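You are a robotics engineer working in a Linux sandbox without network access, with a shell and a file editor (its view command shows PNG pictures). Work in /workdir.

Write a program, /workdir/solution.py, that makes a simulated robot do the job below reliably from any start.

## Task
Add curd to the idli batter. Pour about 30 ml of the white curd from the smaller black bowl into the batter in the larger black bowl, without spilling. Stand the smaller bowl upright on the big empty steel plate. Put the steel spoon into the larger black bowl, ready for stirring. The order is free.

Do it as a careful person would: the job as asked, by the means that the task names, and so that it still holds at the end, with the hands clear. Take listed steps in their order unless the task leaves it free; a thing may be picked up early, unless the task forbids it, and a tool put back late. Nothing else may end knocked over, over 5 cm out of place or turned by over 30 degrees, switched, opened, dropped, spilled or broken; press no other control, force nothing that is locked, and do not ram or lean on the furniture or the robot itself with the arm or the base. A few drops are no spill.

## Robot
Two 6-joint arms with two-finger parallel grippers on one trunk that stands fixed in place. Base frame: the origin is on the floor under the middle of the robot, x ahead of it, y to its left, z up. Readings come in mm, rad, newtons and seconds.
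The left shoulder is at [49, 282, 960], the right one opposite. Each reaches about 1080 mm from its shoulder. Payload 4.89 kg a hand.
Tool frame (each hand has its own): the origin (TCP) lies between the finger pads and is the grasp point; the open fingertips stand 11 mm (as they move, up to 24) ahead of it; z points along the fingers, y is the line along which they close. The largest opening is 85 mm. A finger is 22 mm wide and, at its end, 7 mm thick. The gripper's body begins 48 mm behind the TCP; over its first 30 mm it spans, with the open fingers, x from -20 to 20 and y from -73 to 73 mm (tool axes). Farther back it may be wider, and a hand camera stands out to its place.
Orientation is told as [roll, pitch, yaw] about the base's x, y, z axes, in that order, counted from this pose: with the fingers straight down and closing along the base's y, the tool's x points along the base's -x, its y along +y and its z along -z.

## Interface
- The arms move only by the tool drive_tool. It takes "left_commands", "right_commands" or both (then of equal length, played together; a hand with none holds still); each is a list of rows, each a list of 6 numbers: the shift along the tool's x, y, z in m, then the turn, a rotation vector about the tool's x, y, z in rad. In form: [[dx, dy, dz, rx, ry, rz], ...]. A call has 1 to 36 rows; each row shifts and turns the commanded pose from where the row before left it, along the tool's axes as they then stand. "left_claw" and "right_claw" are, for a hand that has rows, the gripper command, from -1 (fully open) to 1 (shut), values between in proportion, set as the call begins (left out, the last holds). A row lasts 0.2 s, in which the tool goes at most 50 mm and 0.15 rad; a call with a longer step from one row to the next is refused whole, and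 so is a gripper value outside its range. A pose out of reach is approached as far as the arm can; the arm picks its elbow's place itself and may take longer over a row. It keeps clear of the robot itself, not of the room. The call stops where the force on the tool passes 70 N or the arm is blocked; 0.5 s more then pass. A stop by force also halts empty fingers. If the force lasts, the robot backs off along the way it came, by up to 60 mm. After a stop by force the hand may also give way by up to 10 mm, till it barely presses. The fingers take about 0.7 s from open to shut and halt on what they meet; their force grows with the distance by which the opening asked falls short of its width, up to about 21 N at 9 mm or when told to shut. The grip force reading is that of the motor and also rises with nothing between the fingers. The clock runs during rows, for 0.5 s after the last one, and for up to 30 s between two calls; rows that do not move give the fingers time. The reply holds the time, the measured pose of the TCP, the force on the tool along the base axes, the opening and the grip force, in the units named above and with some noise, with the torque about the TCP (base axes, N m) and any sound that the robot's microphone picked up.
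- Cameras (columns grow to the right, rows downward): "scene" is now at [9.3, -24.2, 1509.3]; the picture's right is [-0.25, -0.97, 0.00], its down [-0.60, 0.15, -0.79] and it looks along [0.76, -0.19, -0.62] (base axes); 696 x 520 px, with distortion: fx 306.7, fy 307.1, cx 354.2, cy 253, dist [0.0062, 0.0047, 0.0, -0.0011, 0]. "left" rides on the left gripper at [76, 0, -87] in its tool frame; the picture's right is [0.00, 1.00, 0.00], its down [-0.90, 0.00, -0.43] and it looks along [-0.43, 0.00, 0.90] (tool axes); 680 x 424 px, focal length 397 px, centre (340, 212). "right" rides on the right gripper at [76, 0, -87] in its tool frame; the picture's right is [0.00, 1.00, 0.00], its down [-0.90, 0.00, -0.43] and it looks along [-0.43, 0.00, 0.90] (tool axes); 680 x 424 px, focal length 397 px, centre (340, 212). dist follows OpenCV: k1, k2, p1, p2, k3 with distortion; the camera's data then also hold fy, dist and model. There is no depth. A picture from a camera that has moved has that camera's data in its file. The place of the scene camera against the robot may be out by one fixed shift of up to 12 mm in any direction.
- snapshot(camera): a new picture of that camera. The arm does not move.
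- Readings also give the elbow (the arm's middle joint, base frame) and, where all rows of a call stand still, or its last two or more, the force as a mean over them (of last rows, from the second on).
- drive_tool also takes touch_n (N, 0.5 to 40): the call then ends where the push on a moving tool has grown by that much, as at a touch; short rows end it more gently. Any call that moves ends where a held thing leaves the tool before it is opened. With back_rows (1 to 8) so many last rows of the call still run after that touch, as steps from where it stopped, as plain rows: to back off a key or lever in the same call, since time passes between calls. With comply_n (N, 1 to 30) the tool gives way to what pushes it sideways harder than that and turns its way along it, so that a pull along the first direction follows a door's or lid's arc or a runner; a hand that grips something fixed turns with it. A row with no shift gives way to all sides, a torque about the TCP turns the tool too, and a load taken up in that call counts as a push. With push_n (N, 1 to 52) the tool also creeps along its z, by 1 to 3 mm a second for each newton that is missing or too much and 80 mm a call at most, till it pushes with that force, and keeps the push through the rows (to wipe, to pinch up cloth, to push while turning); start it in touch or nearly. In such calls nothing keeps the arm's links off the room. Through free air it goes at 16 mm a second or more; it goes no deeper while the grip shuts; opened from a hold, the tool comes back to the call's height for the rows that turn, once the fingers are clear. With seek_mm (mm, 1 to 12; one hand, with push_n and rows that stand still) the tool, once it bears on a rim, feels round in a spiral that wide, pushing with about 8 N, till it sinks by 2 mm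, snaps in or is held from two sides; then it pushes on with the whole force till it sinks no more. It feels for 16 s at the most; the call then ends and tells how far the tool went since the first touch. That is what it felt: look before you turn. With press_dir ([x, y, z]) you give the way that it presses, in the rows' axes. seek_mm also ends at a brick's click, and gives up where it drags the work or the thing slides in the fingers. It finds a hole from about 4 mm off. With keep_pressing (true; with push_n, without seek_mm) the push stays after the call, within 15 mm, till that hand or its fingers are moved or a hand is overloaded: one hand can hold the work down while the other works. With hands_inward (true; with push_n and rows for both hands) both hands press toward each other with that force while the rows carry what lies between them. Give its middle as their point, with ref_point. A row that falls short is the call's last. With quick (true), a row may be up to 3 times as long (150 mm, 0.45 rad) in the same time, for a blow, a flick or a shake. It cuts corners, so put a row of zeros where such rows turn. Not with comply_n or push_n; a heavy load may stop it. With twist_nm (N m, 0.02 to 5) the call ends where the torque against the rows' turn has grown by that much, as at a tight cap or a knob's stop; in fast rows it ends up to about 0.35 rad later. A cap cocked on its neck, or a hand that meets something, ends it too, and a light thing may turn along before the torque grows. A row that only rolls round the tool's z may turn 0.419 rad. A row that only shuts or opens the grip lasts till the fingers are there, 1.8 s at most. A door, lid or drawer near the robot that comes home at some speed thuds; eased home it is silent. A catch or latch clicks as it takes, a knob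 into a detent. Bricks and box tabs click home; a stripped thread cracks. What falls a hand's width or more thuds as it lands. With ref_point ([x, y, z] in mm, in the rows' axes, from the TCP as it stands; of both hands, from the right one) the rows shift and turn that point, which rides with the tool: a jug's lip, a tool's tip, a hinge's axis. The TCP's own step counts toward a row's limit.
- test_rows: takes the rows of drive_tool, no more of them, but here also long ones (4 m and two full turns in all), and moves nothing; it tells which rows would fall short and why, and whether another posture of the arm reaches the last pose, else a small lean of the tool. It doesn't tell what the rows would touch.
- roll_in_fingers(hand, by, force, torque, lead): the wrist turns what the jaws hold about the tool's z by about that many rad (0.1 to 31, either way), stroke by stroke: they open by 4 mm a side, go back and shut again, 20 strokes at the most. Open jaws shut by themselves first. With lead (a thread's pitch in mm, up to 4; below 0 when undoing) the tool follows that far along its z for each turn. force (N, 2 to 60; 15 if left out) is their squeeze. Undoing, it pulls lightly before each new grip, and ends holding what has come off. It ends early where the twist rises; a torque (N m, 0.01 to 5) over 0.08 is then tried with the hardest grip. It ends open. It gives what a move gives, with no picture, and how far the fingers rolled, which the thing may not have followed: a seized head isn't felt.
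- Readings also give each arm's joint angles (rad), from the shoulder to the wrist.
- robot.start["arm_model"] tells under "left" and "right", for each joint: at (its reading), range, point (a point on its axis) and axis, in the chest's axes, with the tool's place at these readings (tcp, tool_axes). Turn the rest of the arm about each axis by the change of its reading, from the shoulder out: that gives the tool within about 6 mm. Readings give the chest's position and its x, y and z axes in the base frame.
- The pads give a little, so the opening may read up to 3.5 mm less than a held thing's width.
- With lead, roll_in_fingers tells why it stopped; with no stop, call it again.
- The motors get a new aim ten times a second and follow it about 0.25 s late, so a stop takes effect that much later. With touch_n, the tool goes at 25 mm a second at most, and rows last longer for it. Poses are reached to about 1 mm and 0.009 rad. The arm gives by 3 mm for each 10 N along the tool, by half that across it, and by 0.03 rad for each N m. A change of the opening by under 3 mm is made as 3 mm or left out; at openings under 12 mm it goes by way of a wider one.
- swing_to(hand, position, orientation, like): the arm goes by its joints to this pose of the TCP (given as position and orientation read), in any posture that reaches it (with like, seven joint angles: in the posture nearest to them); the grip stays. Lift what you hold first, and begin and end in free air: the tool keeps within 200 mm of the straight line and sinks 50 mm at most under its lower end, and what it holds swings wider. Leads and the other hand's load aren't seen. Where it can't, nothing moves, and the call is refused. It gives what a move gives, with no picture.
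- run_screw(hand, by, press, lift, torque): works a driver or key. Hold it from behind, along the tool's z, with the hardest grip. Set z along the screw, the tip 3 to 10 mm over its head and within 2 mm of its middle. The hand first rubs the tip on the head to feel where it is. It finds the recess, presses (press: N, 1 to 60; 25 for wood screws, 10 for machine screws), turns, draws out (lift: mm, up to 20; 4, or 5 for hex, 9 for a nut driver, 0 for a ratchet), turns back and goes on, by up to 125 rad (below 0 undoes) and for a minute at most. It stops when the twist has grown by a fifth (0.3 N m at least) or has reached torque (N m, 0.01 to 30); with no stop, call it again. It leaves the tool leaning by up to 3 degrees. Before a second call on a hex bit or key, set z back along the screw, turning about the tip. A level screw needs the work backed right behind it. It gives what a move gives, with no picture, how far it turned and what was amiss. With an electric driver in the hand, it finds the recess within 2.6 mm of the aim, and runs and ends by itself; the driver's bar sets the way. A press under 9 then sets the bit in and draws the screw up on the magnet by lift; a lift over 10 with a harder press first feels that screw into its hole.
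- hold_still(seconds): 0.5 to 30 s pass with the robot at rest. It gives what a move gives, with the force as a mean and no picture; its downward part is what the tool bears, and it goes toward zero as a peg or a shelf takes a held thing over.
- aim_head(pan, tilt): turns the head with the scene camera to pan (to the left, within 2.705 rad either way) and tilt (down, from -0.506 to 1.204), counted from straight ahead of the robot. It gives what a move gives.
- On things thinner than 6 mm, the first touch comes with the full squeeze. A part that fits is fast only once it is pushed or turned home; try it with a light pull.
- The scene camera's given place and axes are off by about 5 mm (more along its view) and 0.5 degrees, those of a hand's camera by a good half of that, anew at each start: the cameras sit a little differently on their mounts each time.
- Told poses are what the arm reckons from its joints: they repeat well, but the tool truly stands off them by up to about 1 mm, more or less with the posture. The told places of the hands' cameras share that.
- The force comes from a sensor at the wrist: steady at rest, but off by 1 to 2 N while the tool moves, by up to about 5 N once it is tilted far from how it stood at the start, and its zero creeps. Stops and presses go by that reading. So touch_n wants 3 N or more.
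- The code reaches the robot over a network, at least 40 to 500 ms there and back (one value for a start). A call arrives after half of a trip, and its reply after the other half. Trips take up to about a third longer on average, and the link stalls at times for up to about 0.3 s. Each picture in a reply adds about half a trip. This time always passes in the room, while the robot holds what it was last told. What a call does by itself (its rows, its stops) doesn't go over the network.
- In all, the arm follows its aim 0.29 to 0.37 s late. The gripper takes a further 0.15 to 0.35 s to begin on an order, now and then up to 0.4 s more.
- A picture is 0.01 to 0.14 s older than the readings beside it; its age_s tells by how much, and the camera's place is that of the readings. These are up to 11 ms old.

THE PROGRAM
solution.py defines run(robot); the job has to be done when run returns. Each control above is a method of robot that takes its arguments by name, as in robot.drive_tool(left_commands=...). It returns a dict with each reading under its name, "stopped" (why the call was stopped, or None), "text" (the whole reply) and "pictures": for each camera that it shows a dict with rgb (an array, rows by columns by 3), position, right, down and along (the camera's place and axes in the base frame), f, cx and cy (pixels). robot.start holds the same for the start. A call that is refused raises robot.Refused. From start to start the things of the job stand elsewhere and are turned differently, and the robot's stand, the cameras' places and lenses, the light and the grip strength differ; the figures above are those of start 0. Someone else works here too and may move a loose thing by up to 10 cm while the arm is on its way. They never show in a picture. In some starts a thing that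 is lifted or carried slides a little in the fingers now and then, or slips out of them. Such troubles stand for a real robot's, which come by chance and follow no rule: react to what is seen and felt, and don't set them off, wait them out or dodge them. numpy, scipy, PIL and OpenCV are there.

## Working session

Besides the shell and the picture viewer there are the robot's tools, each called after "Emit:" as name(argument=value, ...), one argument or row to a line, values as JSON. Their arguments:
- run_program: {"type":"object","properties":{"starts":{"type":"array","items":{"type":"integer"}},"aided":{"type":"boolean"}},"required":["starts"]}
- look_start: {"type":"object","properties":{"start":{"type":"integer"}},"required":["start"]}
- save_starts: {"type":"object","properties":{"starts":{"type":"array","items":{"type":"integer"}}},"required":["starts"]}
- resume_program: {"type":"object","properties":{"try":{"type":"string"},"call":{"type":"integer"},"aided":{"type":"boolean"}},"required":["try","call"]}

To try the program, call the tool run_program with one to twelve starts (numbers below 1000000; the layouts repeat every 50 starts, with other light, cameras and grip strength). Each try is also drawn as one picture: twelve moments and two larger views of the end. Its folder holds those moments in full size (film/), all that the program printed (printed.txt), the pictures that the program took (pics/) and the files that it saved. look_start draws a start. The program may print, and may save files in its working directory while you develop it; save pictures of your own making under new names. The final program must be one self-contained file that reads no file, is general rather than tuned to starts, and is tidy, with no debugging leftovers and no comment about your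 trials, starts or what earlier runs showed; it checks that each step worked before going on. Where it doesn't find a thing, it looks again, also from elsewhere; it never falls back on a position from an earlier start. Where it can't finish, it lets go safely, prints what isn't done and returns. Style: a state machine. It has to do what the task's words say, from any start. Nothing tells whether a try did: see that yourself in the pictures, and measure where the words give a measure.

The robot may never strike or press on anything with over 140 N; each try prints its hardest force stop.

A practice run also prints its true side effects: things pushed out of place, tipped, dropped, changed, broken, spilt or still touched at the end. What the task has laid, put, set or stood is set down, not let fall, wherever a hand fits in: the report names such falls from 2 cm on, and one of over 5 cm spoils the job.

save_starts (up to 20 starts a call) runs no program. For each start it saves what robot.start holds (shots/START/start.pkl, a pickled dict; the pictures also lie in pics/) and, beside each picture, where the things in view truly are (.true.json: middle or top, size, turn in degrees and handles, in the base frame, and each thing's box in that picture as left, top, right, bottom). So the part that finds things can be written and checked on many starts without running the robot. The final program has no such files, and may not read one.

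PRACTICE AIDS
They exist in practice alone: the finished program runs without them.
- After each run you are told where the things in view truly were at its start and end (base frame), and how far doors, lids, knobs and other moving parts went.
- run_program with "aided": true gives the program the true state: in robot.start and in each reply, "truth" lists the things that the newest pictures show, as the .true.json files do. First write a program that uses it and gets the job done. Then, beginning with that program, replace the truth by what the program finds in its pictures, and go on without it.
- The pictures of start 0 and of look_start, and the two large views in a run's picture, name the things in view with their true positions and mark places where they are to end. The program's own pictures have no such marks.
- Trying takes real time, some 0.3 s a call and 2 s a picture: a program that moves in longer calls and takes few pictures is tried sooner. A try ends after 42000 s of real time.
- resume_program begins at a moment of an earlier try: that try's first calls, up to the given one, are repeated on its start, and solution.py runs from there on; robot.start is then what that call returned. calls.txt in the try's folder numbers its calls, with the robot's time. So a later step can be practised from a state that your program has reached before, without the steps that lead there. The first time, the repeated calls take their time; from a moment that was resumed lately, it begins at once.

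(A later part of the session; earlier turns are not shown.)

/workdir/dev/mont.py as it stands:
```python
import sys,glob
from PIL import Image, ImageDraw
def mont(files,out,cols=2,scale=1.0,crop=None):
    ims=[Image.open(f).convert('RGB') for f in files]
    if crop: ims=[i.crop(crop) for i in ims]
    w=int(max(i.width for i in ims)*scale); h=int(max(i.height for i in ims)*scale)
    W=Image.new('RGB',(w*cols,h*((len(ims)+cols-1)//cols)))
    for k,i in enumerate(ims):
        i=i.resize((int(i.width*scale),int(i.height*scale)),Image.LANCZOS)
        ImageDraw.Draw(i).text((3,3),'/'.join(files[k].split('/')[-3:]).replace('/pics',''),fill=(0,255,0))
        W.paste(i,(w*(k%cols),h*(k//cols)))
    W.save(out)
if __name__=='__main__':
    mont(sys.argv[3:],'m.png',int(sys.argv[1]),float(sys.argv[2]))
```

```bash
cd /workdir && cat dev/p3_job.py
```

```text
# ---------------------------------------------------------------- poses for the job

def wall_pinch(side, hand, depth):
    """The tool in the small bowl's frame, with the fingertips this deep along one of its four
    walls; hand (1 or -1) tells on which side of the fingers the camera is."""
    out = heading(side * np.pi / 2)
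    lean = np.arctan(SMALL.slope)
    z = -np.sin(lean) * out - np.cos(lean) * UP
    y = hand * (np.cos(lean) * out - np.sin(lean) * UP)
    top = out * SMALL.rim + UP * SMALL.rim_height - z * WALL / 2
    return Pose(top + z * (depth - TIP), np.stack([np.cross(y, z), y, z], 1))


def pouring_corner(side, hand):
    """The bearing, in the small bowl's frame, of the corner across from the fingers that the camera overlooks."""
    return bearing(wall_pinch(side, hand, 0).R[:, 0] - heading(side * np.pi / 2))


def lip_of(corner):
    return heading(corner) * SMALL.rim * 2 ** (0.5 - 1 / SQUARENESS) + UP * SMALL.rim_height


def tilted_bowl(over, corner, way, tilt):
    """The small bowl, tilted toward the bearing way, with its corner over the middle of the large
    bowl and its body just clear of that bowl's rim."""
    R = turn(heading(way + np.pi / 2) * tilt) @ turn(UP * (way - corner))
    place = over - R @ lip_of(corner)
    place[2] = over[2] + LARGE.rim_height + POUR_GAP - (SMALL.body() @ R.T)[:, 2].min()
    return Pose(place, R)


def handle_pinch(hand):
    """The tool in the spoon's frame, fingertips on the board; with hand 1 the camera is over the spoon's head."""
    return Pose(np.array([SPOON_PINCH, 0.0, TIP]), np.diag([hand, -hand, -1.0]))


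def spoon_in_bowl(bowl, way, gap):
    """The spoon with its head at the bottom of the large bowl and its handle over the rim at the bearing way."""
    rim = LARGE.rim / plan_radius(heading(way - bowl.yaw))
    slant = np.arctan2(LARGE.rim_height + WALL / 2 - SPOON_TIP_HEIGHT + 3, rim + SPOON_PAST_MIDDLE)
    R = turn(UP * (way + np.pi)) @ turn([0, slant, 0])
    tip = bowl.pose.p - heading(way) * SPOON_PAST_MIDDLE + UP * (SPOON_TIP_HEIGHT + gap)
    return Pose(tip - R @ [SPOON_OUTLINE[-1, 0], 0, 5.0], R)


def hand_points(opening):
    """Points on the fingers, the gripper's body and the camera, in the tool frame."""
    fingers = hand_hull(opening)
    between = [(finger[:-2] + finger[2:]) / 2 for finger in fingers]
    body = [(42 * x, 42 * y, z) for x, y in CIRCLE[::15] for z in (-80, -140)]
    camera = list(itertools.product((60, 98), (-25, 25), (-70, -110)))
    return np.concatenate([*fingers, *between, body, camera])


def room_around(bowl, points):
    """How far the points keep from a standing bowl."""
    local = bowl.pose.inverse()(points)
    return np.maximum(plan_radius(local) - bowl.shape.rim, local[:, 2] - bowl.shape.rim_height).min() - WALL / 2


# ---------------------------------------------------------------- the job

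class Job:
    """The state machine. Each state is a method that returns the next state."""

    def __init__(self, robot):
        self.robot = robot
        self.arm = Arm(robot, "left")
        self.eye = Eye(robot, self.arm)
        self.arm.lowest_wrist = BOARD_GUESS + CLEAR_WRIST
        self.large = self.small = self.plate = self.spoon = None    # where each was last seen
        self.held = None            # the held thing's pose in the tool frame
        self.pinch = None           # side and hand of the grip on the small bowl
        self.way = None             # bearing of the pour
        self.first_level = None     # of the batter, before any curd
        self.gauge_error = None     # of the level as seen from the pouring pose
        self.poured, self.tilt = 0.0, 0.0
        self.open_tasks = [POUR, STAND, LAY]
        self.failed = []
        self.visits = Counter()

    def run(self):
        state = self.park
        while state:
            self.visits[state.__name__] += 1
            log(f"[{self.arm.time:.0f}]", state.__name__)
            if self.visits[state.__name__] > MOST_VISITS and state not in (self.next_task, self.give_up):
                state = self.give_up
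            try:
                state = state()
            except (Trouble, self.robot.Refused) as trouble:
                print(f"{state.__name__}: {trouble}")
                state = None if state == self.finish else self.recover
        for task in self.failed + self.open_tasks:
            print(f"Not done: {task}.")

    # ---- between the tasks

    def park(self):
        other = Arm(self.robot, "right")
        other.move([Pose(np.array(PARKING), FINGERS_DOWN)])
        return self.next_task

    def next_task(self):
        if POUR in self.open_tasks:
            return self.find_batter
        if STAND in self.open_tasks:
            return self.find_curd
        return self.find_spoon if LAY in self.open_tasks else self.finish

    def recover(self):
        """Gets clear after a trouble, and goes on from what the hand still holds."""
        if self.held is not None and not self.holding():
            self.held = None
        if self.held is None:
            self.arm.move([self.arm.tool.shifted(UP * np.clip(self.eye.board + CLEAR_HAND - self.arm.tool.p[2], 1, 80))])
            return self.next_task
        return self.put_back

    def put_back(self):
        """Sets the held thing down where it was taken from."""
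        if self.pinch:
            self.level_bowl()
            self.set_bowl_down(self.small.pose)
        else:
            self.set_spoon_down(self.spoon)
        return self.next_task

    def give_up(self):
        """Lets go of what is held and leaves the present task undone."""
        if not self.open_tasks:
            return None
        self.failed.append(self.open_tasks.pop(0))
        self.visits.clear()
        return self.recover

    def finish(self):
        self.arm.move([self.arm.tool.shifted(UP * np.clip(self.eye.board + 220 - self.arm.tool.p[2], 1, 120))])
        return None

    def done(self, task):
        self.open_tasks.remove(task)
        self.visits.clear()

    # ---- finding things

    def on_board(self, point):
        return np.array([point[0], point[1], self.eye.board])

    def search(self, find, places):
        """Looks over the board from one place after another until find(view, middle) gives something."""
        for (place, yaw) in itertools.chain(zip(places, itertools.repeat(-0.2)), zip(WHOLE_BOARD, itertools.repeat(1.0))):
            view = self.eye.look_at(self.on_board(place), 400, yaw)
            found = view and find(view, self.on_board(place))
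            if found is not None:
                return found
        return None

    def locate_bowl(self, shape, last, yaw, even=True):
        """Finds a bowl and measures it from close by."""
        def find(view, around, reach=330):
            bowl = find_bowl(view, shape, around, reach, even)
            return bowl and self.eye.learn(view, bowl)

        for _ in range(3):
            last = last or self.search(find, [FAR_BOARD, NEAR_BOARD])
            if last is None:
                break
            view = self.eye.look_at(last.pose.p + UP * 30, 215, yaw)
            bowl = view and find(view, last.pose.p, 130)
            if bowl and apart(bowl.pose.p, last.pose.p) < 30:
                return bowl, view
            last = bowl
        return None, None

    def find_batter(self):
        self.large, view = self.locate_bowl(LARGE, self.large, 1.2)
        if self.large is None:
            return self.give_up
        if self.first_level is None:
            self.first_level = self.large.level
        self.poured = LARGE.millilitres(self.first_level, self.large.level)
        self.small = self.small or find_bowl(view, SMALL, self.large.pose.p, 300, self.tilt == 0)
        return self.find_curd

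    def find_curd(self):
        self.small, _ = self.locate_bowl(SMALL, self.small, -1.4, self.tilt == 0)
        return self.grip_bowl if self.small else self.give_up

    # ---- the small bowl

    def holding(self):
        return self.arm.opening > 1.5

    def leftward(self, tools, opening):
        """A cost for how far the low parts of the hand swing out to the left, where tall utensils stand."""
        points = np.concatenate([tool(hand_points(opening)) for tool in tools])
        low = points[points[:, 2] < self.eye.board + 175]
        known = max(thing.pose.p[1] for thing in (self.small, self.large) if thing)
        return max(0.0, low[:, 1].max(initial=-np.inf) - known - 60) / 40

    def best_way(self, held, corner, now):
        """The easiest bearing in which to pour, for a bowl whose corner points to the bearing now, and its cost."""
        costs = []
        for way in now + np.arange(-150, 151, 30) * DEG:
            tools = [tilted_bowl(self.large.pose.p, corner, way, tilt) @ held.inverse()
                     for tilt in np.linspace(0, STEEPEST, 5)]
            costs.append((self.arm.strain(tools) + self.leftward(tools, 0) + 0.2 * abs(way - now), way))
        return min(costs)

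    def plan_pinch(self):
        """The side and hand that suit the grip and the pour best."""
        plans = []
        for side, hand in itertools.product(range(4), (1, -1)):
            pinch = wall_pinch(side, hand, 14)
            tool = self.small.pose @ pinch
            back = tool.shifted(-tool.R[:, 2] * BACK_OFF)
            cost = self.arm.strain([back.shifted(UP * 60), back, tool, tool.shifted(UP * CARRY)])
            if cost == np.inf or (self.large and room_around(self.large, tool(hand_points(WALL_GAP))) < 4):
                continue
            cost += self.leftward([tool], WALL_GAP) + max(0.0, -(self.small.pose.R @ heading(side * np.pi / 2))[1] - 0.5) * 3
            if POUR in self.open_tasks:
                corner = pouring_corner(side, hand)
                cost += self.best_way(pinch.inverse(), corner, self.small.yaw + corner)[0]
            plans.append((cost, side, hand))
        log("pinches", [(round(c, 2), s, h) for c, s, h in plans])
        if not plans or min(plans)[0] == np.inf:
            raise Trouble("no grip on the small bowl is within reach")
        return min(plans)[1:]

    def grip_bowl(self):
        side, hand = self.plan_pinch()
        headroom = SMALL.rim_height + WALL / 2 - (self.small.level or 27.0)
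        pinch = wall_pinch(side, hand, np.clip(headroom * np.hypot(1, SMALL.slope) - 2, 9, 17))
        tool = self.small.pose @ pinch
        self.arm.travel(tool.shifted(-tool.R[:, 2] * BACK_OFF), self.eye.board + CLEAR_HAND, opening=WALL_GAP)
        view = self.eye.look()
        seen = fit_standing_bowl(view, self.small, (10, 6, 3, 2))
        if not stands_out(seen) or apart(seen.pose.p, self.small.pose.p) > 8:
            print("The small bowl is not where it was.")
            self.small = find_bowl(view, SMALL, self.small.pose.p, 130, self.tilt == 0)
            return self.recover
        self.small = self.eye.learn(view, seen)
        tool = self.small.pose @ pinch
        self.arm.move([tool.shifted(-tool.R[:, 2] * 20)], step=15)
        if self.arm.feel(tool, 4) and np.linalg.norm(self.arm.tool.p - tool.p) > 3:
            self.arm.move([tool.shifted(-tool.R[:, 2] * BACK_OFF)], step=10)
            raise Trouble("the fingers met something on their way to the bowl's wall")
        self.arm.grip(0)
        if not self.holding() or self.arm.opening > 7:
            self.let_go(WALL_GAP)
            raise Trouble("the fingers did not get the bowl's wall")
        self.pinch, self.held = (side, hand), self.arm.tool.inverse() @ self.small.pose
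        self.arm.move([self.arm.tool.shifted(UP * 10)], step=5)
        self.watch_bowl()
        return self.aim if POUR in self.open_tasks else self.stand_bowl

    def watch_bowl(self):
        """Takes a picture and follows how the small bowl sits in the fingers; returns the picture
        with that bowl masked out."""
        if not self.holding():
            raise Trouble("the small bowl has left the fingers")
        view = self.eye.look()
        level = self.small.level if self.tilt == 0 else None
        tips = UP * (TIP - 6)

        def slid(held, x):
            spin = turn(x[3:])
            return Bowl(SMALL, view.tool @ Pose(tips - spin @ tips + x[:3], spin) @ held, level)

        guess = max((slid(self.held, np.array([dx, 0, dz, 0, ry, 0]))
                     for dx, dz, ry in itertools.product((0, -3, 3, -6, 6), (0, 3, 6, 9), (0, -0.08, 0.08))),
                    key=lambda bowl: edge_score(view, bowl))
        start = view.tool.inverse() @ guess.pose
        seen = fit_bowl(view, lambda x: slid(start, x), (3, 0.7, 3, 0.03, 0.06, 0.015), (8, 4, 2, 2))
        if seen.rim_found >= 25:
            self.held = view.tool.inverse() @ seen.pose
        out = heading(self.pinch[0] * np.pi / 2)
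        depth = TIP - self.held(out * SMALL.rim + UP * SMALL.rim_height)[2] + WALL / 2
        log("held", self.held.p, turn_vector(self.held.R @ wall_pinch(*self.pinch, 0).R) / DEG, "depth", depth,
            seen.rim_found, seen.level_found, seen.match, "tilt", np.arccos(seen.pose.R[2, 2].clip(-1, 1)) / DEG)
        if depth < LEAST_DEPTH:
            raise Trouble("the small bowl has slid to the fingertips")
        view.hide((view.tool @ self.held)(SMALL.body()), 8)
        return view

    def carry(self, pose):
        """Takes the small bowl, upright, to a pose."""
        self.arm.travel(pose @ self.held.inverse(), self.eye.board + CARRY, self.held, step=25, angle=0.09)

    def pouring_tool(self, tilt):
        return tilted_bowl(self.large.pose.p, pouring_corner(*self.pinch), self.way, tilt) @ self.held.inverse()

    def present_tilt(self):
        return np.arccos((self.arm.tool @ self.held).R[2, 2].clip(-1, 1))

    def tilt_to(self, tilt, angle):
        now = self.present_tilt()
        tilts = np.linspace(now, tilt, 2 + int(abs(tilt - now) / (5 * DEG)))[1:]
        self.arm.move([self.pouring_tool(one) for one in tilts], step=12, angle=angle)

    def level_bowl(self):
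        if self.way is not None and self.present_tilt() > 15 * DEG:
            self.tilt_to(0.0, 0.08)
            self.arm.wait(2)

    def see_batter(self):
        """The large bowl as it shows beside the held one, or None if it is not at its place."""
        view = self.watch_bowl()
        lip = (view.tool @ self.held)(lip_of(pouring_corner(*self.pinch)))
        if self.tilt > 0:
            view.hide([lip + corner for corner in itertools.product((-12, 12), (-12, 12), (0, -20))], 3)
        seen = fit_standing_bowl(view, self.large, (10, 6, 3, 2), 1.0)
        log("batter", seen.pose.p - self.large.pose.p, wrap(seen.yaw - self.large.yaw) / DEG, "level", seen.level, seen.rim_found, seen.level_found, seen.match)
        there = seen.rim_found >= 10 and seen.level_found >= 12 and seen.match > 0.4
        return (seen if there and apart(seen.pose.p, self.large.pose.p) < 8 else None), view

    def aim(self):
        """Brings the small bowl over the large one, and gauges the batter from there."""
        corner = pouring_corner(*self.pinch)
        cost, self.way = self.best_way(self.held, corner, bearing((self.arm.tool @ self.held).R @ heading(corner)))
        log("way", self.way / DEG, cost)
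        if cost == np.inf:
            raise Trouble("the pour is out of reach with this grip")
        self.carry(tilted_bowl(self.large.pose.p, corner, self.way, 0.0).shifted(UP * GAUGE_LIFT))
        seen, _ = self.see_batter()
        if seen is None:
            return self.seek_batter
        self.gauge_error = LARGE.millilitres(self.first_level, seen.level) - self.poured
        self.large = replace(seen, pose=upright(self.on_board(seen.pose.p), seen.yaw))
        return self.pour

    def seek_batter(self):
        """Finds the large bowl anew, with the small one in the hand."""
        print("The large bowl is not where it was.")
        here = self.arm.tool @ self.held
        for shift in ((0, 0, 110), (-60, 0, 110), (0, -70, 110), (0, 50, 110)):
            legs = self.arm.route(here.shifted(np.array(shift)) @ self.held.inverse(), 0, self.held)
            if legs:
                self.arm.move(*legs, step=25)
                seen = find_bowl(self.watch_bowl(), LARGE, self.large.pose.p, 150)
                if seen:
                    self.large = replace(seen, pose=upright(self.on_board(seen.pose.p), seen.yaw))
                    return self.aim
        self.large = None
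        return self.put_back

    def pour(self):
        """Tilts the small bowl in steps that get finer as the batter nears the level wanted."""
        tilt = max(FIRST_TILT, self.tilt - 4 * DEG)
        self.arm.move([self.pouring_tool(0.0)], step=15)
        self.tilt_to(tilt, 0.06)
        self.tilt = max(self.tilt, tilt)
        error = None
        for _ in range(40):
            seen, _ = self.see_batter()
            if seen is None:
                break
            self.large = replace(self.large, level=seen.level)
            amount = LARGE.millilitres(self.first_level, seen.level)
            error = amount - self.poured if error is None else error
            missing = AMOUNT - (amount - error)
            log(f"[{self.arm.time:.1f}] POUR tilt", tilt / DEG, "amount", amount, amount - error)
            if missing < 1.5:
                break
            tilt = min(tilt + np.clip(missing / 6, 1, 4) * DEG, STEEPEST)
            self.tilt = max(self.tilt, tilt)
            self.tilt_to(tilt, 0.04)
            self.arm.wait(1.5)
        self.level_bowl()
        return self.gauge

    def gauge(self):
        self.arm.move([self.pouring_tool(0.0).shifted(UP * GAUGE_LIFT)], step=15)
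        seen, _ = self.see_batter()
        if seen is None:
            return self.seek_batter
        self.poured = LARGE.millilitres(self.first_level, seen.level) - self.gauge_error
        self.large = replace(self.large, level=seen.level)
        print(f"Poured {self.poured:.1f} ml.")
        if self.poured < AMOUNT - 3:
            return self.pour
        self.done(POUR)
        return self.stand_bowl

    def stand_bowl(self):
        now = bearing((self.arm.tool @ self.held).R[:, 0])

        def best_stand(place, heights):
            cost, yaw = min((self.arm.strain([upright(place + UP * height, yaw) @ self.held.inverse() for height in heights])
                             + 0.2 * abs(yaw - now), yaw) for yaw in now + np.arange(-150, 151, 30) * DEG)
            return upright(place, yaw) if cost < np.inf else None

        for place in [PLATE_SIDE if self.plate is None else self.plate, *WHOLE_BOARD]:
            stand = best_stand(self.on_board(place), (170, CARRY))
            if stand:
                self.carry(stand.shifted(UP * 170))
                self.plate = find_plate(self.watch_bowl(), self.on_board(place), 220)
                if self.plate is not None:
                    break
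        else:
            return self.give_up
        stand = best_stand(self.plate, (CARRY, 0))
        if stand is None:
            raise Trouble("the plate is out of reach with this grip")
        self.carry(stand.shifted(UP * CARRY))
        seen = find_plate(self.watch_bowl(), self.plate, 25)
        log("plate", self.plate, seen)
        if seen is None:
            print("The plate is not where it was.")
            return self.stand_bowl
        self.set_bowl_down(stand)
        return self.check_bowl

    def set_bowl_down(self, stand):
        self.carry(stand.shifted(UP * 18))
        if not self.holding():
            raise Trouble("the small bowl has left the fingers")
        if not self.arm.feel(stand.shifted(-UP * 8) @ self.held.inverse(), 1.5, 3.5):
            raise Trouble("the small bowl met no ground")
        self.small = Bowl(SMALL, upright((self.arm.tool @ self.held).p, bearing(stand.R[:, 0])), self.small.level)
        log("set down", self.small.pose.p, self.arm.force)
        self.let_go(WALL_GAP)

    def let_go(self, opening):
        self.arm.grip(opening)
        self.held = self.pinch = None
        self.arm.move([self.arm.tool.shifted(-self.arm.tool.R[:, 2] * BACK_OFF)], step=12)

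    def check_bowl(self):
        self.done(STAND)
        for yaw in (-0.7, 0.7):
            view = self.eye.look_at(self.small.pose.p + UP * 30, 300, yaw)
            seen = find_bowl(view, SMALL, self.small.pose.p, 60, False)
            log("check bowl", seen and (seen.pose.p, seen.rim_found, seen.match), find_plate(view, self.plate, 100))
        return self.next_task

    # ---- the spoon

    def find_spoon(self):
        self.large, _ = self.locate_bowl(LARGE, self.large, 1.2)
        if self.large is None:
            return self.give_up
        log("TOP VIEW ml", LARGE.millilitres(self.first_level, self.large.level))
        self.spoon = self.search(lambda view, around: find_spoon(view, around, 260), [NEAR_BOARD, FAR_BOARD])
        return self.grip_spoon if self.spoon else self.give_up

    def best_rest(self, held):
        """The easiest corner of the large bowl to lay the spoon's handle on: its cost and bearing."""
        costs = []
        for way in self.large.yaw + np.arange(45, 360, 90) * DEG:
            tools = [spoon_in_bowl(self.large, way, gap) @ held.inverse() for gap in (60, 0)]
            spin = abs(wrap(way + np.pi - bearing(self.spoon.R[:, 0])))
            costs.append((self.arm.strain(tools) + self.leftward(tools, HANDLE_GAP) + 0.1 * spin, way))
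        return min(costs)

    def grip_spoon(self):
        plans = []
        for hand in (1, -1):
            tool = self.spoon @ handle_pinch(hand)
            cost = self.arm.strain([tool.shifted(UP * 110), tool]) + self.leftward([tool], HANDLE_GAP)
            plans.append((cost + self.best_rest(handle_pinch(hand).inverse())[0] + 0.5 * (hand < 0), hand))
        cost, hand = min(plans)
        log("spoon plans", plans)
        if cost == np.inf:
            raise Trouble("no grip on the spoon is within reach")
        tool = self.spoon @ handle_pinch(hand)
        above = Pose(self.spoon.p + UP * 110 + tool.R[:, 0] * 5, tool.R)
        self.arm.travel(above, self.eye.board + CLEAR_HAND, opening=85)
        seen = find_spoon(self.eye.look(), self.spoon.p, 110)
        if seen is None:
            print("The spoon is not where it was.")
            return self.find_spoon
        moved = apart(seen.p, self.spoon.p) > 20 or (seen.R.T @ self.spoon.R)[0, 0] < 0.95
        self.spoon = seen
        log("spoon at", seen.p, bearing(seen.R[:, 0]) / DEG)
        if moved:
            return self.grip_spoon
        tool = self.spoon @ handle_pinch(hand)
        self.arm.move([tool.shifted(UP * 75)], opening=HANDLE_GAP)
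        self.arm.feel(tool.shifted(UP * 7), 5)
        touched = self.arm.feel(tool.shifted(-UP * 6), 1.0)
        log("touch", touched, self.arm.tool.p - tool.p, self.arm.force)
        if not touched or self.arm.tool.p[2] > tool.p[2] + 3:
            raise Trouble("the fingertips did not come down on the board beside the handle")
        self.arm.move([self.arm.tool.shifted(UP * 1.5)])
        log("eased", self.arm.tool.p - tool.p, self.arm.force)
        self.arm.grip(0)
        log("shut", self.arm.tool.p - tool.p, self.arm.force, self.arm.opening)
        if not 4 < self.arm.opening < 14:
            self.let_go(HANDLE_GAP)
            raise Trouble("the fingers did not get the spoon's handle")
        self.held = handle_pinch(hand).inverse()
        self.arm.move([self.arm.tool.shifted(UP * 12)], step=6)
        log("lifted", self.arm.opening)
        self.eye.look()
        return self.lay_spoon

    def lay_spoon(self):
        if not self.holding():
            raise Trouble("the spoon has left the fingers")
        cost, way = self.best_rest(self.held)
        if cost == np.inf:
            raise Trouble("the large bowl is out of reach with this grip")
        self.arm.travel(spoon_in_bowl(self.large, way, 65) @ self.held.inverse(), self.eye.board + CARRY + 25, self.held)
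        view = self.eye.look()
        seen = fit_standing_bowl(view, self.large, (10, 6, 3, 2), 1.0)
        log("over", seen.pose.p - self.large.pose.p, seen.rim_found, seen.level_found, seen.match, self.arm.opening)
        self.arm.move([spoon_in_bowl(self.large, way, 15) @ self.held.inverse()], step=15)
        touched = self.arm.feel(spoon_in_bowl(self.large, way, 0) @ self.held.inverse(), 1.5, 3.0)
        log("laid", touched, self.arm.force, self.arm.tool.p - (spoon_in_bowl(self.large, way, 0) @ self.held.inverse()).p)
        self.eye.look()
        self.let_go(HANDLE_GAP)
        self.way = way
        return self.check_spoon

    def check_spoon(self):
        self.done(LAY)
        for yaw in (-0.7, 0.7):
            view = self.eye.look_at(self.large.pose.p + UP * 30, 260, yaw)
        return self.next_task


def run(robot):
    Job(robot).run()
```

```bash
cd /workdir && cat runs/010_start10/printed.txt | cut -c1-200 | sed -n '150,400p' | grep -v "^held\|^batter\|POUR tilt" ; ls runs/010_start10 runs/010_start10/pics | head -60
```

```text
[265] gauge
gauge: the small bowl has slid to the fingertips
[267] recover
[267] put_back
stopped: stopped in row 19 (left hand): the force on the tool changed by as much as was asked; the commanded pose now lies on the row's line, as far along as the tool got
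set down [834.08 234.62 861.35] [-0.5  1.   0.9]
[280] next_task
[280] find_batter
learn large black bowl [695.76 159.75 867.68] -> [695.88 159.81 867.72] [-2.97 -2.36  0.82] [ 1.55 -3.19  0.68] yaw 0.4 level 35.09 120 117 0.99
[283] find_curd
learn small black bowl [831.85 231.24 867.69] -> [834.   232.72 867.99] [-1.19 -2.37  0.55] [ 2.86 -8.31 -0.03] yaw 4.4 level None 105 0 0.88
[290] grip_bowl
pinches [(np.float64(2.51), 1, 1), (np.float64(0.51), 2, 1), (np.float64(2.19), 2, -1), (np.float64(2.94), 3, 1), (np.float64(3.28), 3, -1)]
The small bowl is not where it was.
[299] recover
[301] next_task
[301] find_batter
learn large black bowl [695.05 159.96 867.94] -> [695.19 159.76 868.  ] [-1.22 -2.34  0.54] [ 3.03 -8.2   0.33] yaw 0.4 level 35.08 120 116 0.98
[305] find_curd
[343] give_up
[343] recover
[344] next_task
[344] find_curd
[381] give_up
[381] recover
[383] next_task
[383] find_spoon
learn large black bowl [695.09 159.93 868.06] -> [695.17 159.8  868.  ] [-1.24 -2.33  0.54] [ 3.09 -8.13  0.5 ] yaw 0.34 level 35.09 120 117 0.99
TOP VIEW ml 13.53
spoon 0.61
[391] grip_spoon
spoon plans [(np.float64(inf), 1), (np.float64(3.170849789491178), -1)]
spoon 0.67
spoon at [567.6 264.4 868. ] 6.5
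stopped: stopped in row 9 (left hand): the force on the tool changed by as much as was asked; the commanded pose now lies on the row's line, as far along as the tool got
touch True [ 0.04  0.54 -0.1 ] [-0.4  1.   1.6]
eased [-0.16  0.64  0.8 ] [-0.1  1.   1.3]
shut [0.44 0.24 5.5 ] [-2.9  2.1  9.4] 3.9
grip_spoon: the left hand did not get where it should (it fell short)
[412] recover
[414] next_task
[414] find_spoon
learn large black bowl [695.12 159.96 868.06] -> [695.16 159.83 867.99] [-1.25 -2.32  0.56] [ 3.14 -8.09  0.61] yaw 0.35 level 35.08 120 117 0.99
TOP VIEW ml 13.41
spoon 0.76
[423] grip_spoon
spoon plans [(np.float64(inf), 1), (np.float64(3.0396757963967116), -1)]
spoon 0.83
spoon at [569.2  256.   867.99] 2.0
stopped: stopped in row 9 (left hand): the force on the tool changed by as much as was asked; the commanded pose now lies on the row's line, as far along as the tool got
touch True [0.68 0.23 0.01] [-0.4  1.   0.9]
eased [0.78 0.13 1.01] [-0.5  1.3  0.9]
shut [ 0.58 -0.17  1.71] [-0.8  1.2  2.9] 0.0
grip_spoon: the fingers did not get the spoon's handle
[442] recover
[444] next_task
[444] find_spoon
learn large black bowl [695.21 159.9  868.23] -> [695.16 159.84 867.98] [-1.26 -2.33  0.58] [ 3.13 -8.06  0.65] yaw 0.32 level 35.08 120 115 0.98
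TOP VIEW ml 13.41
spoon 0.75
[453] grip_spoon
spoon plans [(np.float64(inf), 1), (np.float64(3.145278702793614), -1)]
spoon 0.81
spoon at [568.8  260.   867.98] 3.0
stopped: stopped in row 9 (left hand): the force on the tool changed by as much as was asked; the commanded pose now lies on the row's line, as far along as the tool got
touch True [ 0.44  0.25 -0.18] [-0.3  1.6  0.5]
eased [0.64 0.35 1.12] [0.1 1.6 0.3]
shut [-0.16  0.25  1.82] [-0.2  1.6  2.4] 0.0
grip_spoon: the fingers did not get the spoon's handle
[473] recover
[474] next_task
[474] find_spoon
learn large black bowl [695.05 159.77 867.89] -> [695.16 159.83 868.01] [-1.26 -2.32  0.55] [ 3.14 -8.07  0.64] yaw 0.37 level 35.08 120 116 0.98
TOP VIEW ml 13.46
spoon 0.72
[484] grip_spoon
spoon plans [(np.float64(inf), 1), (np.float64(3.225611915906957), -1)]
spoon 0.75
spoon at [568.4  264.   868.01] 2.0
stopped: stopped in row 11 (left hand): the force on the tool changed by as much as was asked; the commanded pose now lies on the row's line, as far along as the tool got
touch True [ 0.48  0.93 -0.01] [-0.4  1.6  1.1]
eased [0.38 0.93 1.09] [-0.8  1.8  0.3]
shut [0.28 0.73 1.69] [-0.5  2.1  1.8] 0.0
grip_spoon: the fingers did not get the spoon's handle
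[503] recover
[505] next_task
[505] find_spoon
learn large black bowl [695.23 159.81 867.85] -> [695.16 159.83 868.  ] [-1.25 -2.32  0.55] [ 3.13 -8.09  0.61] yaw 0.31 level 35.08 120 116 0.98
TOP VIEW ml 13.42
spoon 0.58
[515] grip_spoon
spoon plans [(np.float64(inf), 1), (np.float64(3.671955759384628), -1)]
spoon 0.63
spoon at [568.8 273.6 868. ] -6.5
stopped: stopped in row 10 (left hand): the force on the tool changed by as much as was asked; the commanded pose now lies on the row's line, as far along as the tool got
touch True [-0.16 -0.44 -0.3 ] [0.1 2.  1. ]
eased [-0.26 -0.34  0.7 ] [-0.6  1.9  0.8]
shut [ 0.04 -0.24  1.7 ] [-0.8  1.2  3.8] 0.0
grip_spoon: the fingers did not get the spoon's handle
[534] recover
[536] next_task
[536] find_spoon
learn large black bowl [695.17 160.13 867.88] -> [695.15 159.85 867.97] [-1.26 -2.33  0.56] [ 3.14 -8.05  0.71] yaw 0.33 level 35.09 120 115 0.98
TOP VIEW ml 13.49
spoon 0.52
[546] grip_spoon
spoon plans [(np.float64(inf), 1), (np.float64(3.696044368852625), -1)]
spoon 0.58
spoon at [570.   276.4  867.97] -6.0
stopped: stopped in row 10 (left hand): the force on the tool changed by as much as was asked; the commanded pose now lies on the row's line, as far along as the tool got
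touch True [ 0.58 -0.09 -0.17] [-0.2  1.   0.9]
eased [ 0.68 -0.19  1.03] [-0.3  0.9  0.2]
shut [ 0.58 -0.29  1.93] [-0.8  1.4  2.8] 0.0
grip_spoon: the fingers did not get the spoon's handle
[565] recover
[565] recover
[567] next_task
[567] finish
Not done: pouring about 30 ml of curd into the batter.
Not done: standing the small bowl on the steel plate.
Not done: putting the spoon into the large bowl.
runs/010_start10:
calls.txt
film
film.png
pics
printed.txt
solution.py

runs/010_start10/pics:
000_left.json
000_left.png
000_right.json
000_right.png
000_scene.json
000_scene.png
004_left.json
004_left.png
006_left.json
006_left.png
009_left.json
009_left.png
011_left.json
011_left.png
014_left.json
014_left.png
020_left.json
020_left.png
023_left.json
023_left.png
027_left.json
027_left.png
030_left.json
030_left.png
034_left.json
034_left.png
038_left.json
038_left.png
041_left.json
041_left.png
045_left.json
045_left.png
049_left.json
049_left.png
052_left.json
052_left.png
057_left.json
057_left.png
061_left.json
061_left.png
065_left.json
065_left.png
069_left.json
069_left.png
072_left.json
072_left.png
076_left.json
076_left.png
080_left.json
080_left.png
083_left.json
```

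View /workdir/runs/010_start10/film.png

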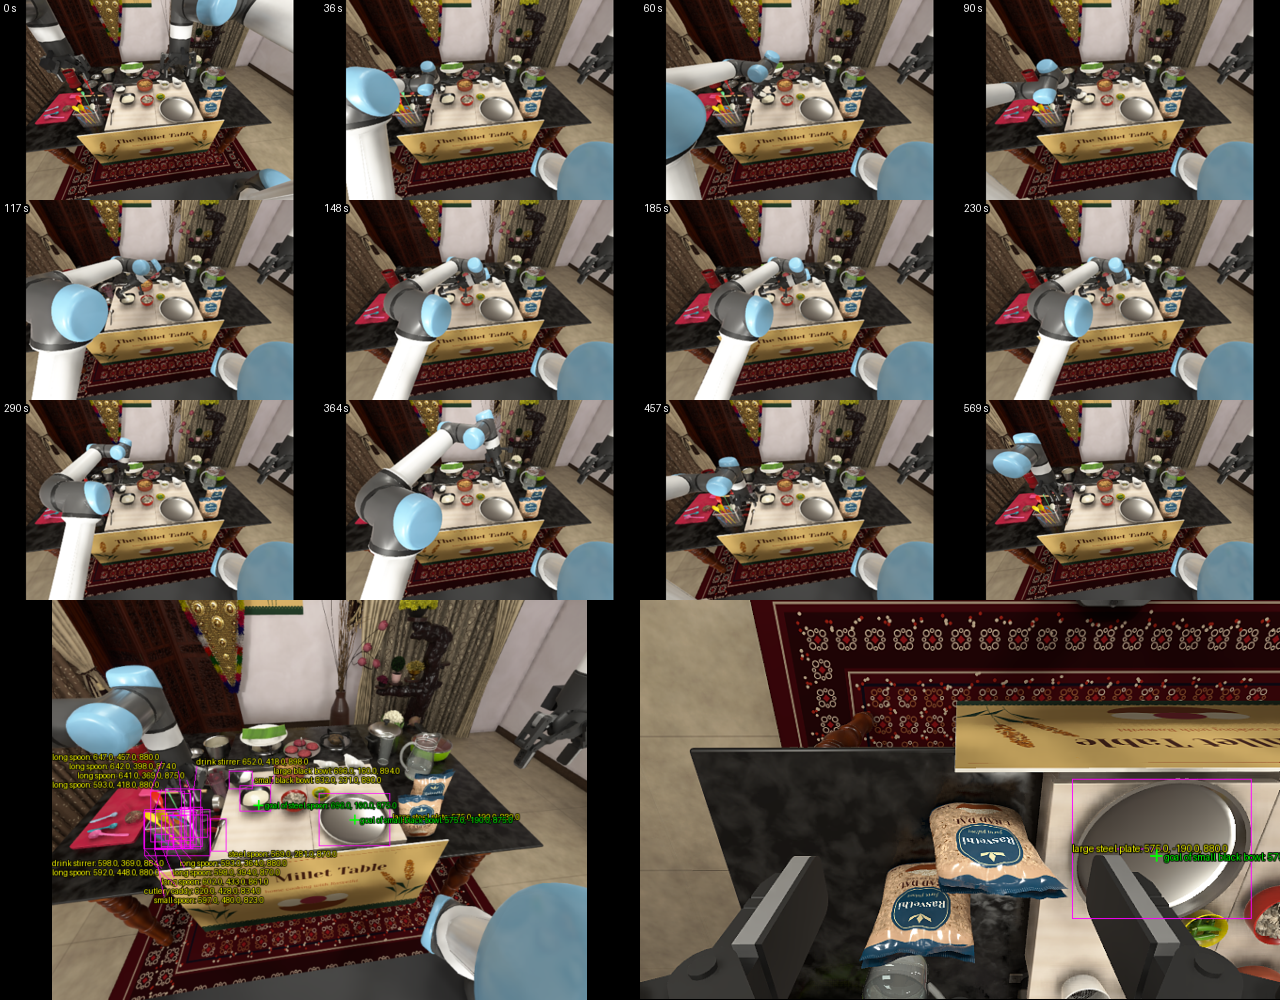

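```bash
cd /workdir && ls runs/010_start10/pics/*.png | xargs -n1 basename | tr '\n' ' '; cd runs/010_start10/pics; python ../../../dev/mont.py 3 0.62 020_left.png 023_left.png 027_left.png 041_left.png 045_left.png 049_left.png 052_left.png 057_left.png 065_left.png 076_left.png 083_left.png $(ls 1*_left.png | sed -n 6p); ls m.png ../../../m.png
```

```text
000_left.png 000_right.png 000_scene.png 004_left.png 006_left.png 009_left.png 011_left.png 014_left.png 020_left.png 023_left.png 027_left.png 030_left.png 034_left.png 038_left.png 041_left.png 045_left.png 049_left.png 052_left.png 057_left.png 061_left.png 065_left.png 069_left.png 072_left.png 076_left.png 080_left.png 083_left.png 087_left.png 091_left.png 094_left.png 098_left.png 101_left.png 105_left.png 108_left.png 112_left.png 115_left.png 118_left.png 122_left.png 125_left.png 129_left.png 132_left.png 135_left.png 139_left.png 142_left.png 146_left.png 149_left.png 152_left.png 156_left.png 159_left.png 162_left.png 166_left.png 169_left.png 172_left.png 176_left.png 179_left.png 182_left.png 185_left.png 189_left.png 192_left.png 195_left.png 202_left.png 209_left.png 212_left.png 214_left.png 217_left.png 220_left.png 222_left.png 224_left.png 226_left.png 229_left.png 231_left.png 233_left.png 235_left.png 238_left.png 241_left.png 243_left.png 245_left.png 247_left.png 250_left.png 252_left.png 254_left.png 256_left.png 258_left.png 262_left.png 264_left.png 266_left.png 277_left.png 279_left.png 281_left.png 292_left.png 294_left.png 297_left.png 307_left.png 310_left.png 312_left.png 323_left.png 325_left.png 327_left.png 338_left.png 340_left.png 342_left.png ../../../m.png
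m.png
```

```bash
cd /workdir && cat dev/mont.py; P=runs/010_start10/pics; rm -f $P/m.png; python dev/mont.py 3 0.62 $P/020_left.png $P/023_left.png $P/027_left.png $P/041_left.png $P/045_left.png $P/049_left.png $P/052_left.png $P/057_left.png $P/065_left.png $P/076_left.png $P/094_left.png $P/195_left.png
```

```text
import sys,glob
from PIL import Image, ImageDraw
def mont(files,out,cols=2,scale=1.0,crop=None):
    ims=[Image.open(f).convert('RGB') for f in files]
    if crop: ims=[i.crop(crop) for i in ims]
    w=int(max(i.width for i in ims)*scale); h=int(max(i.height for i in ims)*scale)
    W=Image.new('RGB',(w*cols,h*((len(ims)+cols-1)//cols)))
    for k,i in enumerate(ims):
        i=i.resize((int(i.width*scale),int(i.height*scale)),Image.LANCZOS)
        ImageDraw.Draw(i).text((3,3),'/'.join(files[k].split('/')[-3:]).replace('/pics',''),fill=(0,255,0))
        W.paste(i,(w*(k%cols),h*(k//cols)))
    W.save(out)
if __name__=='__main__':
    mont(sys.argv[3:],'m.png',int(sys.argv[1]),float(sys.argv[2]))
```

View /workdir/m.png

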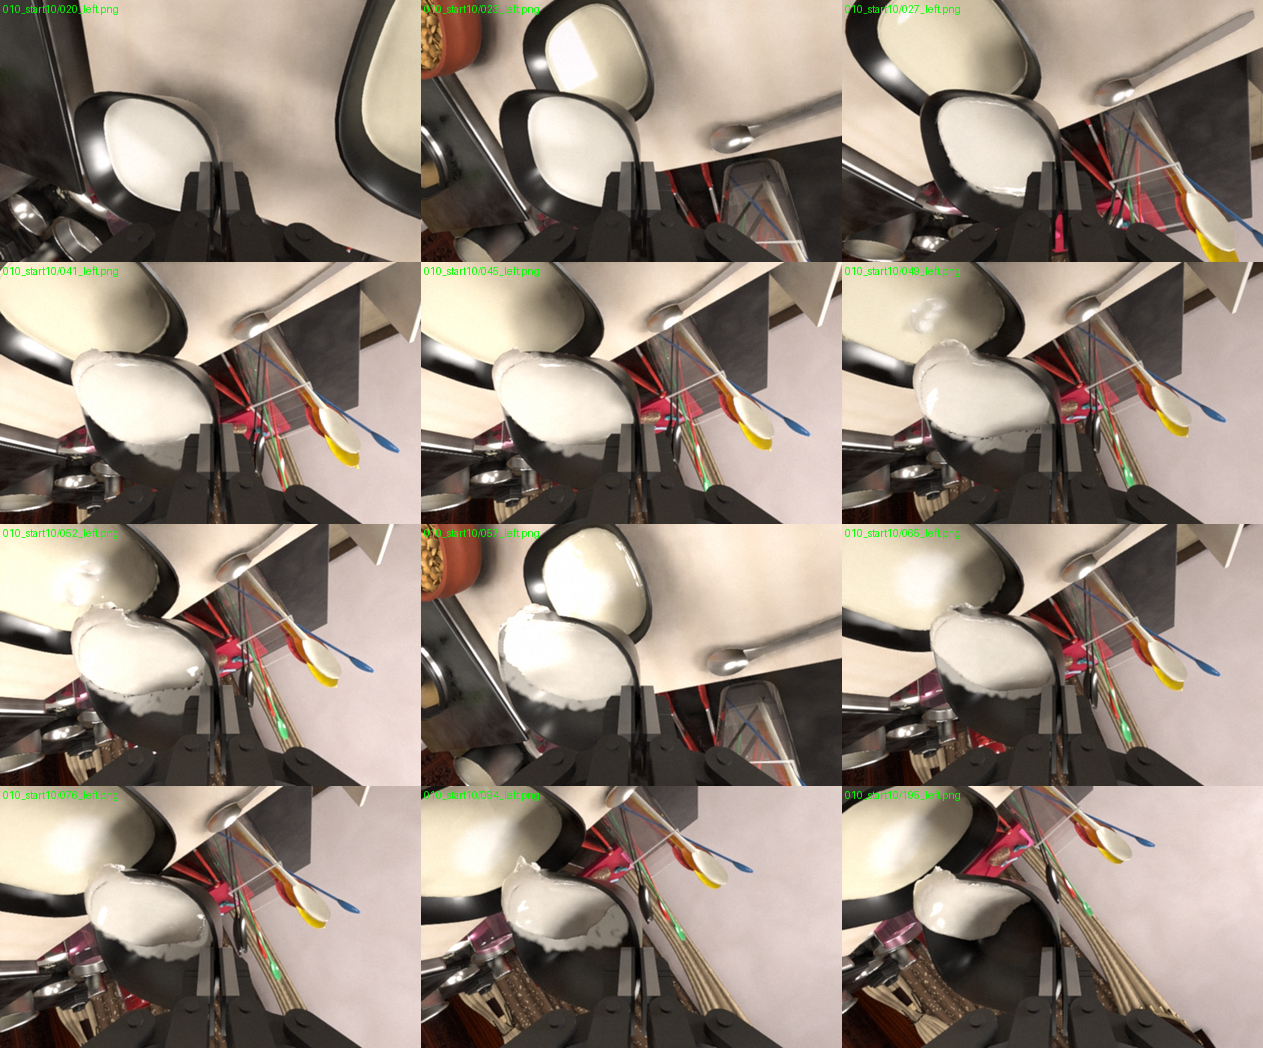

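```bash
cd /workdir && P=runs/010_start10/pics; python - <<'E'
import sys; sys.path.insert(0,'dev')
from mont import mont
P='runs/010_start10/pics/'
mont([P+f'{n:03d}_left.png' for n in (20,23,27,41,52,57,65,83,108,195,202,209)],'m.png',3,1.1,(60,80,440,400))
E
grep -n "^held" runs/010_start10/printed.txt | tail -3; sed -n 190,215p runs/010_start10/calls.txt | cut -c1-160
```

```text
160:held [  0.24 -25.31  73.6 ] [1.38 1.26 0.01] depth 7.22 13 0 0.3 tilt 85.73
163:held [  0.24 -25.31  73.6 ] [1.38 1.26 0.01] depth 7.22 15 0 0.34 tilt 85.5
167:held [ 1.000e-02 -2.228e+01  8.480e+01] [-1.18  3.19 -0.39] depth -2.96 31 0 0.6 tilt 3.45
190 317.6 s drive_tool
191 317.9 s snapshot
192 321.0 s drive_tool
193 321.3 s snapshot
194 325.5 s drive_tool
195 325.8 s snapshot
196 329.0 s drive_tool
197 329.3 s snapshot
198 333.5 s drive_tool
199 333.9 s snapshot
200 337.9 s drive_tool
201 338.2 s snapshot
202 342.7 s drive_tool
203 343.0 s snapshot
204 344.5 s drive_tool
205 348.4 s drive_tool
206 348.7 s snapshot
207 351.4 s drive_tool
208 351.7 s snapshot
209 355.9 s drive_tool
210 356.2 s snapshot
211 359.4 s drive_tool
212 359.7 s snapshot
213 364.0 s drive_tool
214 364.2 s snapshot
215 367.5 s drive_tool
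```

View /workdir/m.png

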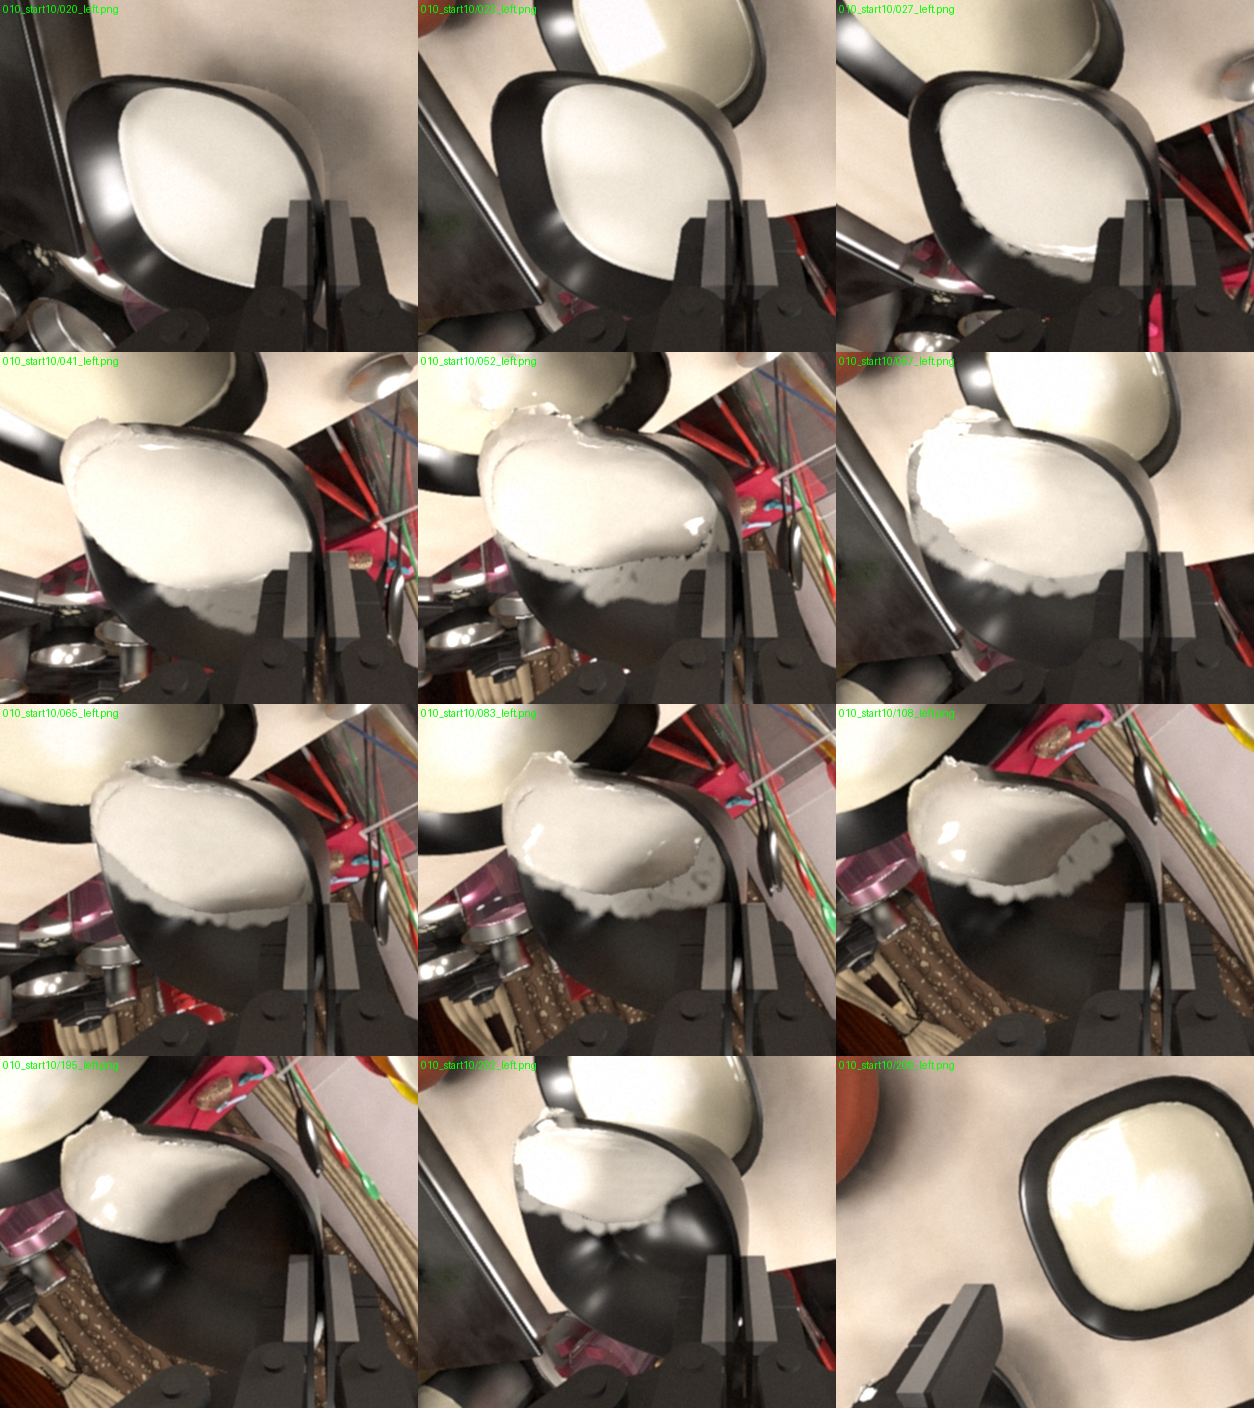

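```bash
cd /workdir && python - <<'E'
import sys; sys.path.insert(0,'dev')
from mont import mont
P='runs/010_start10/pics/'
mont([P+f'{n:03d}_left.png' for n in (6,209,212,214,217,262)],'m.png',2,1.0)
E
```

```text
(no output)
```

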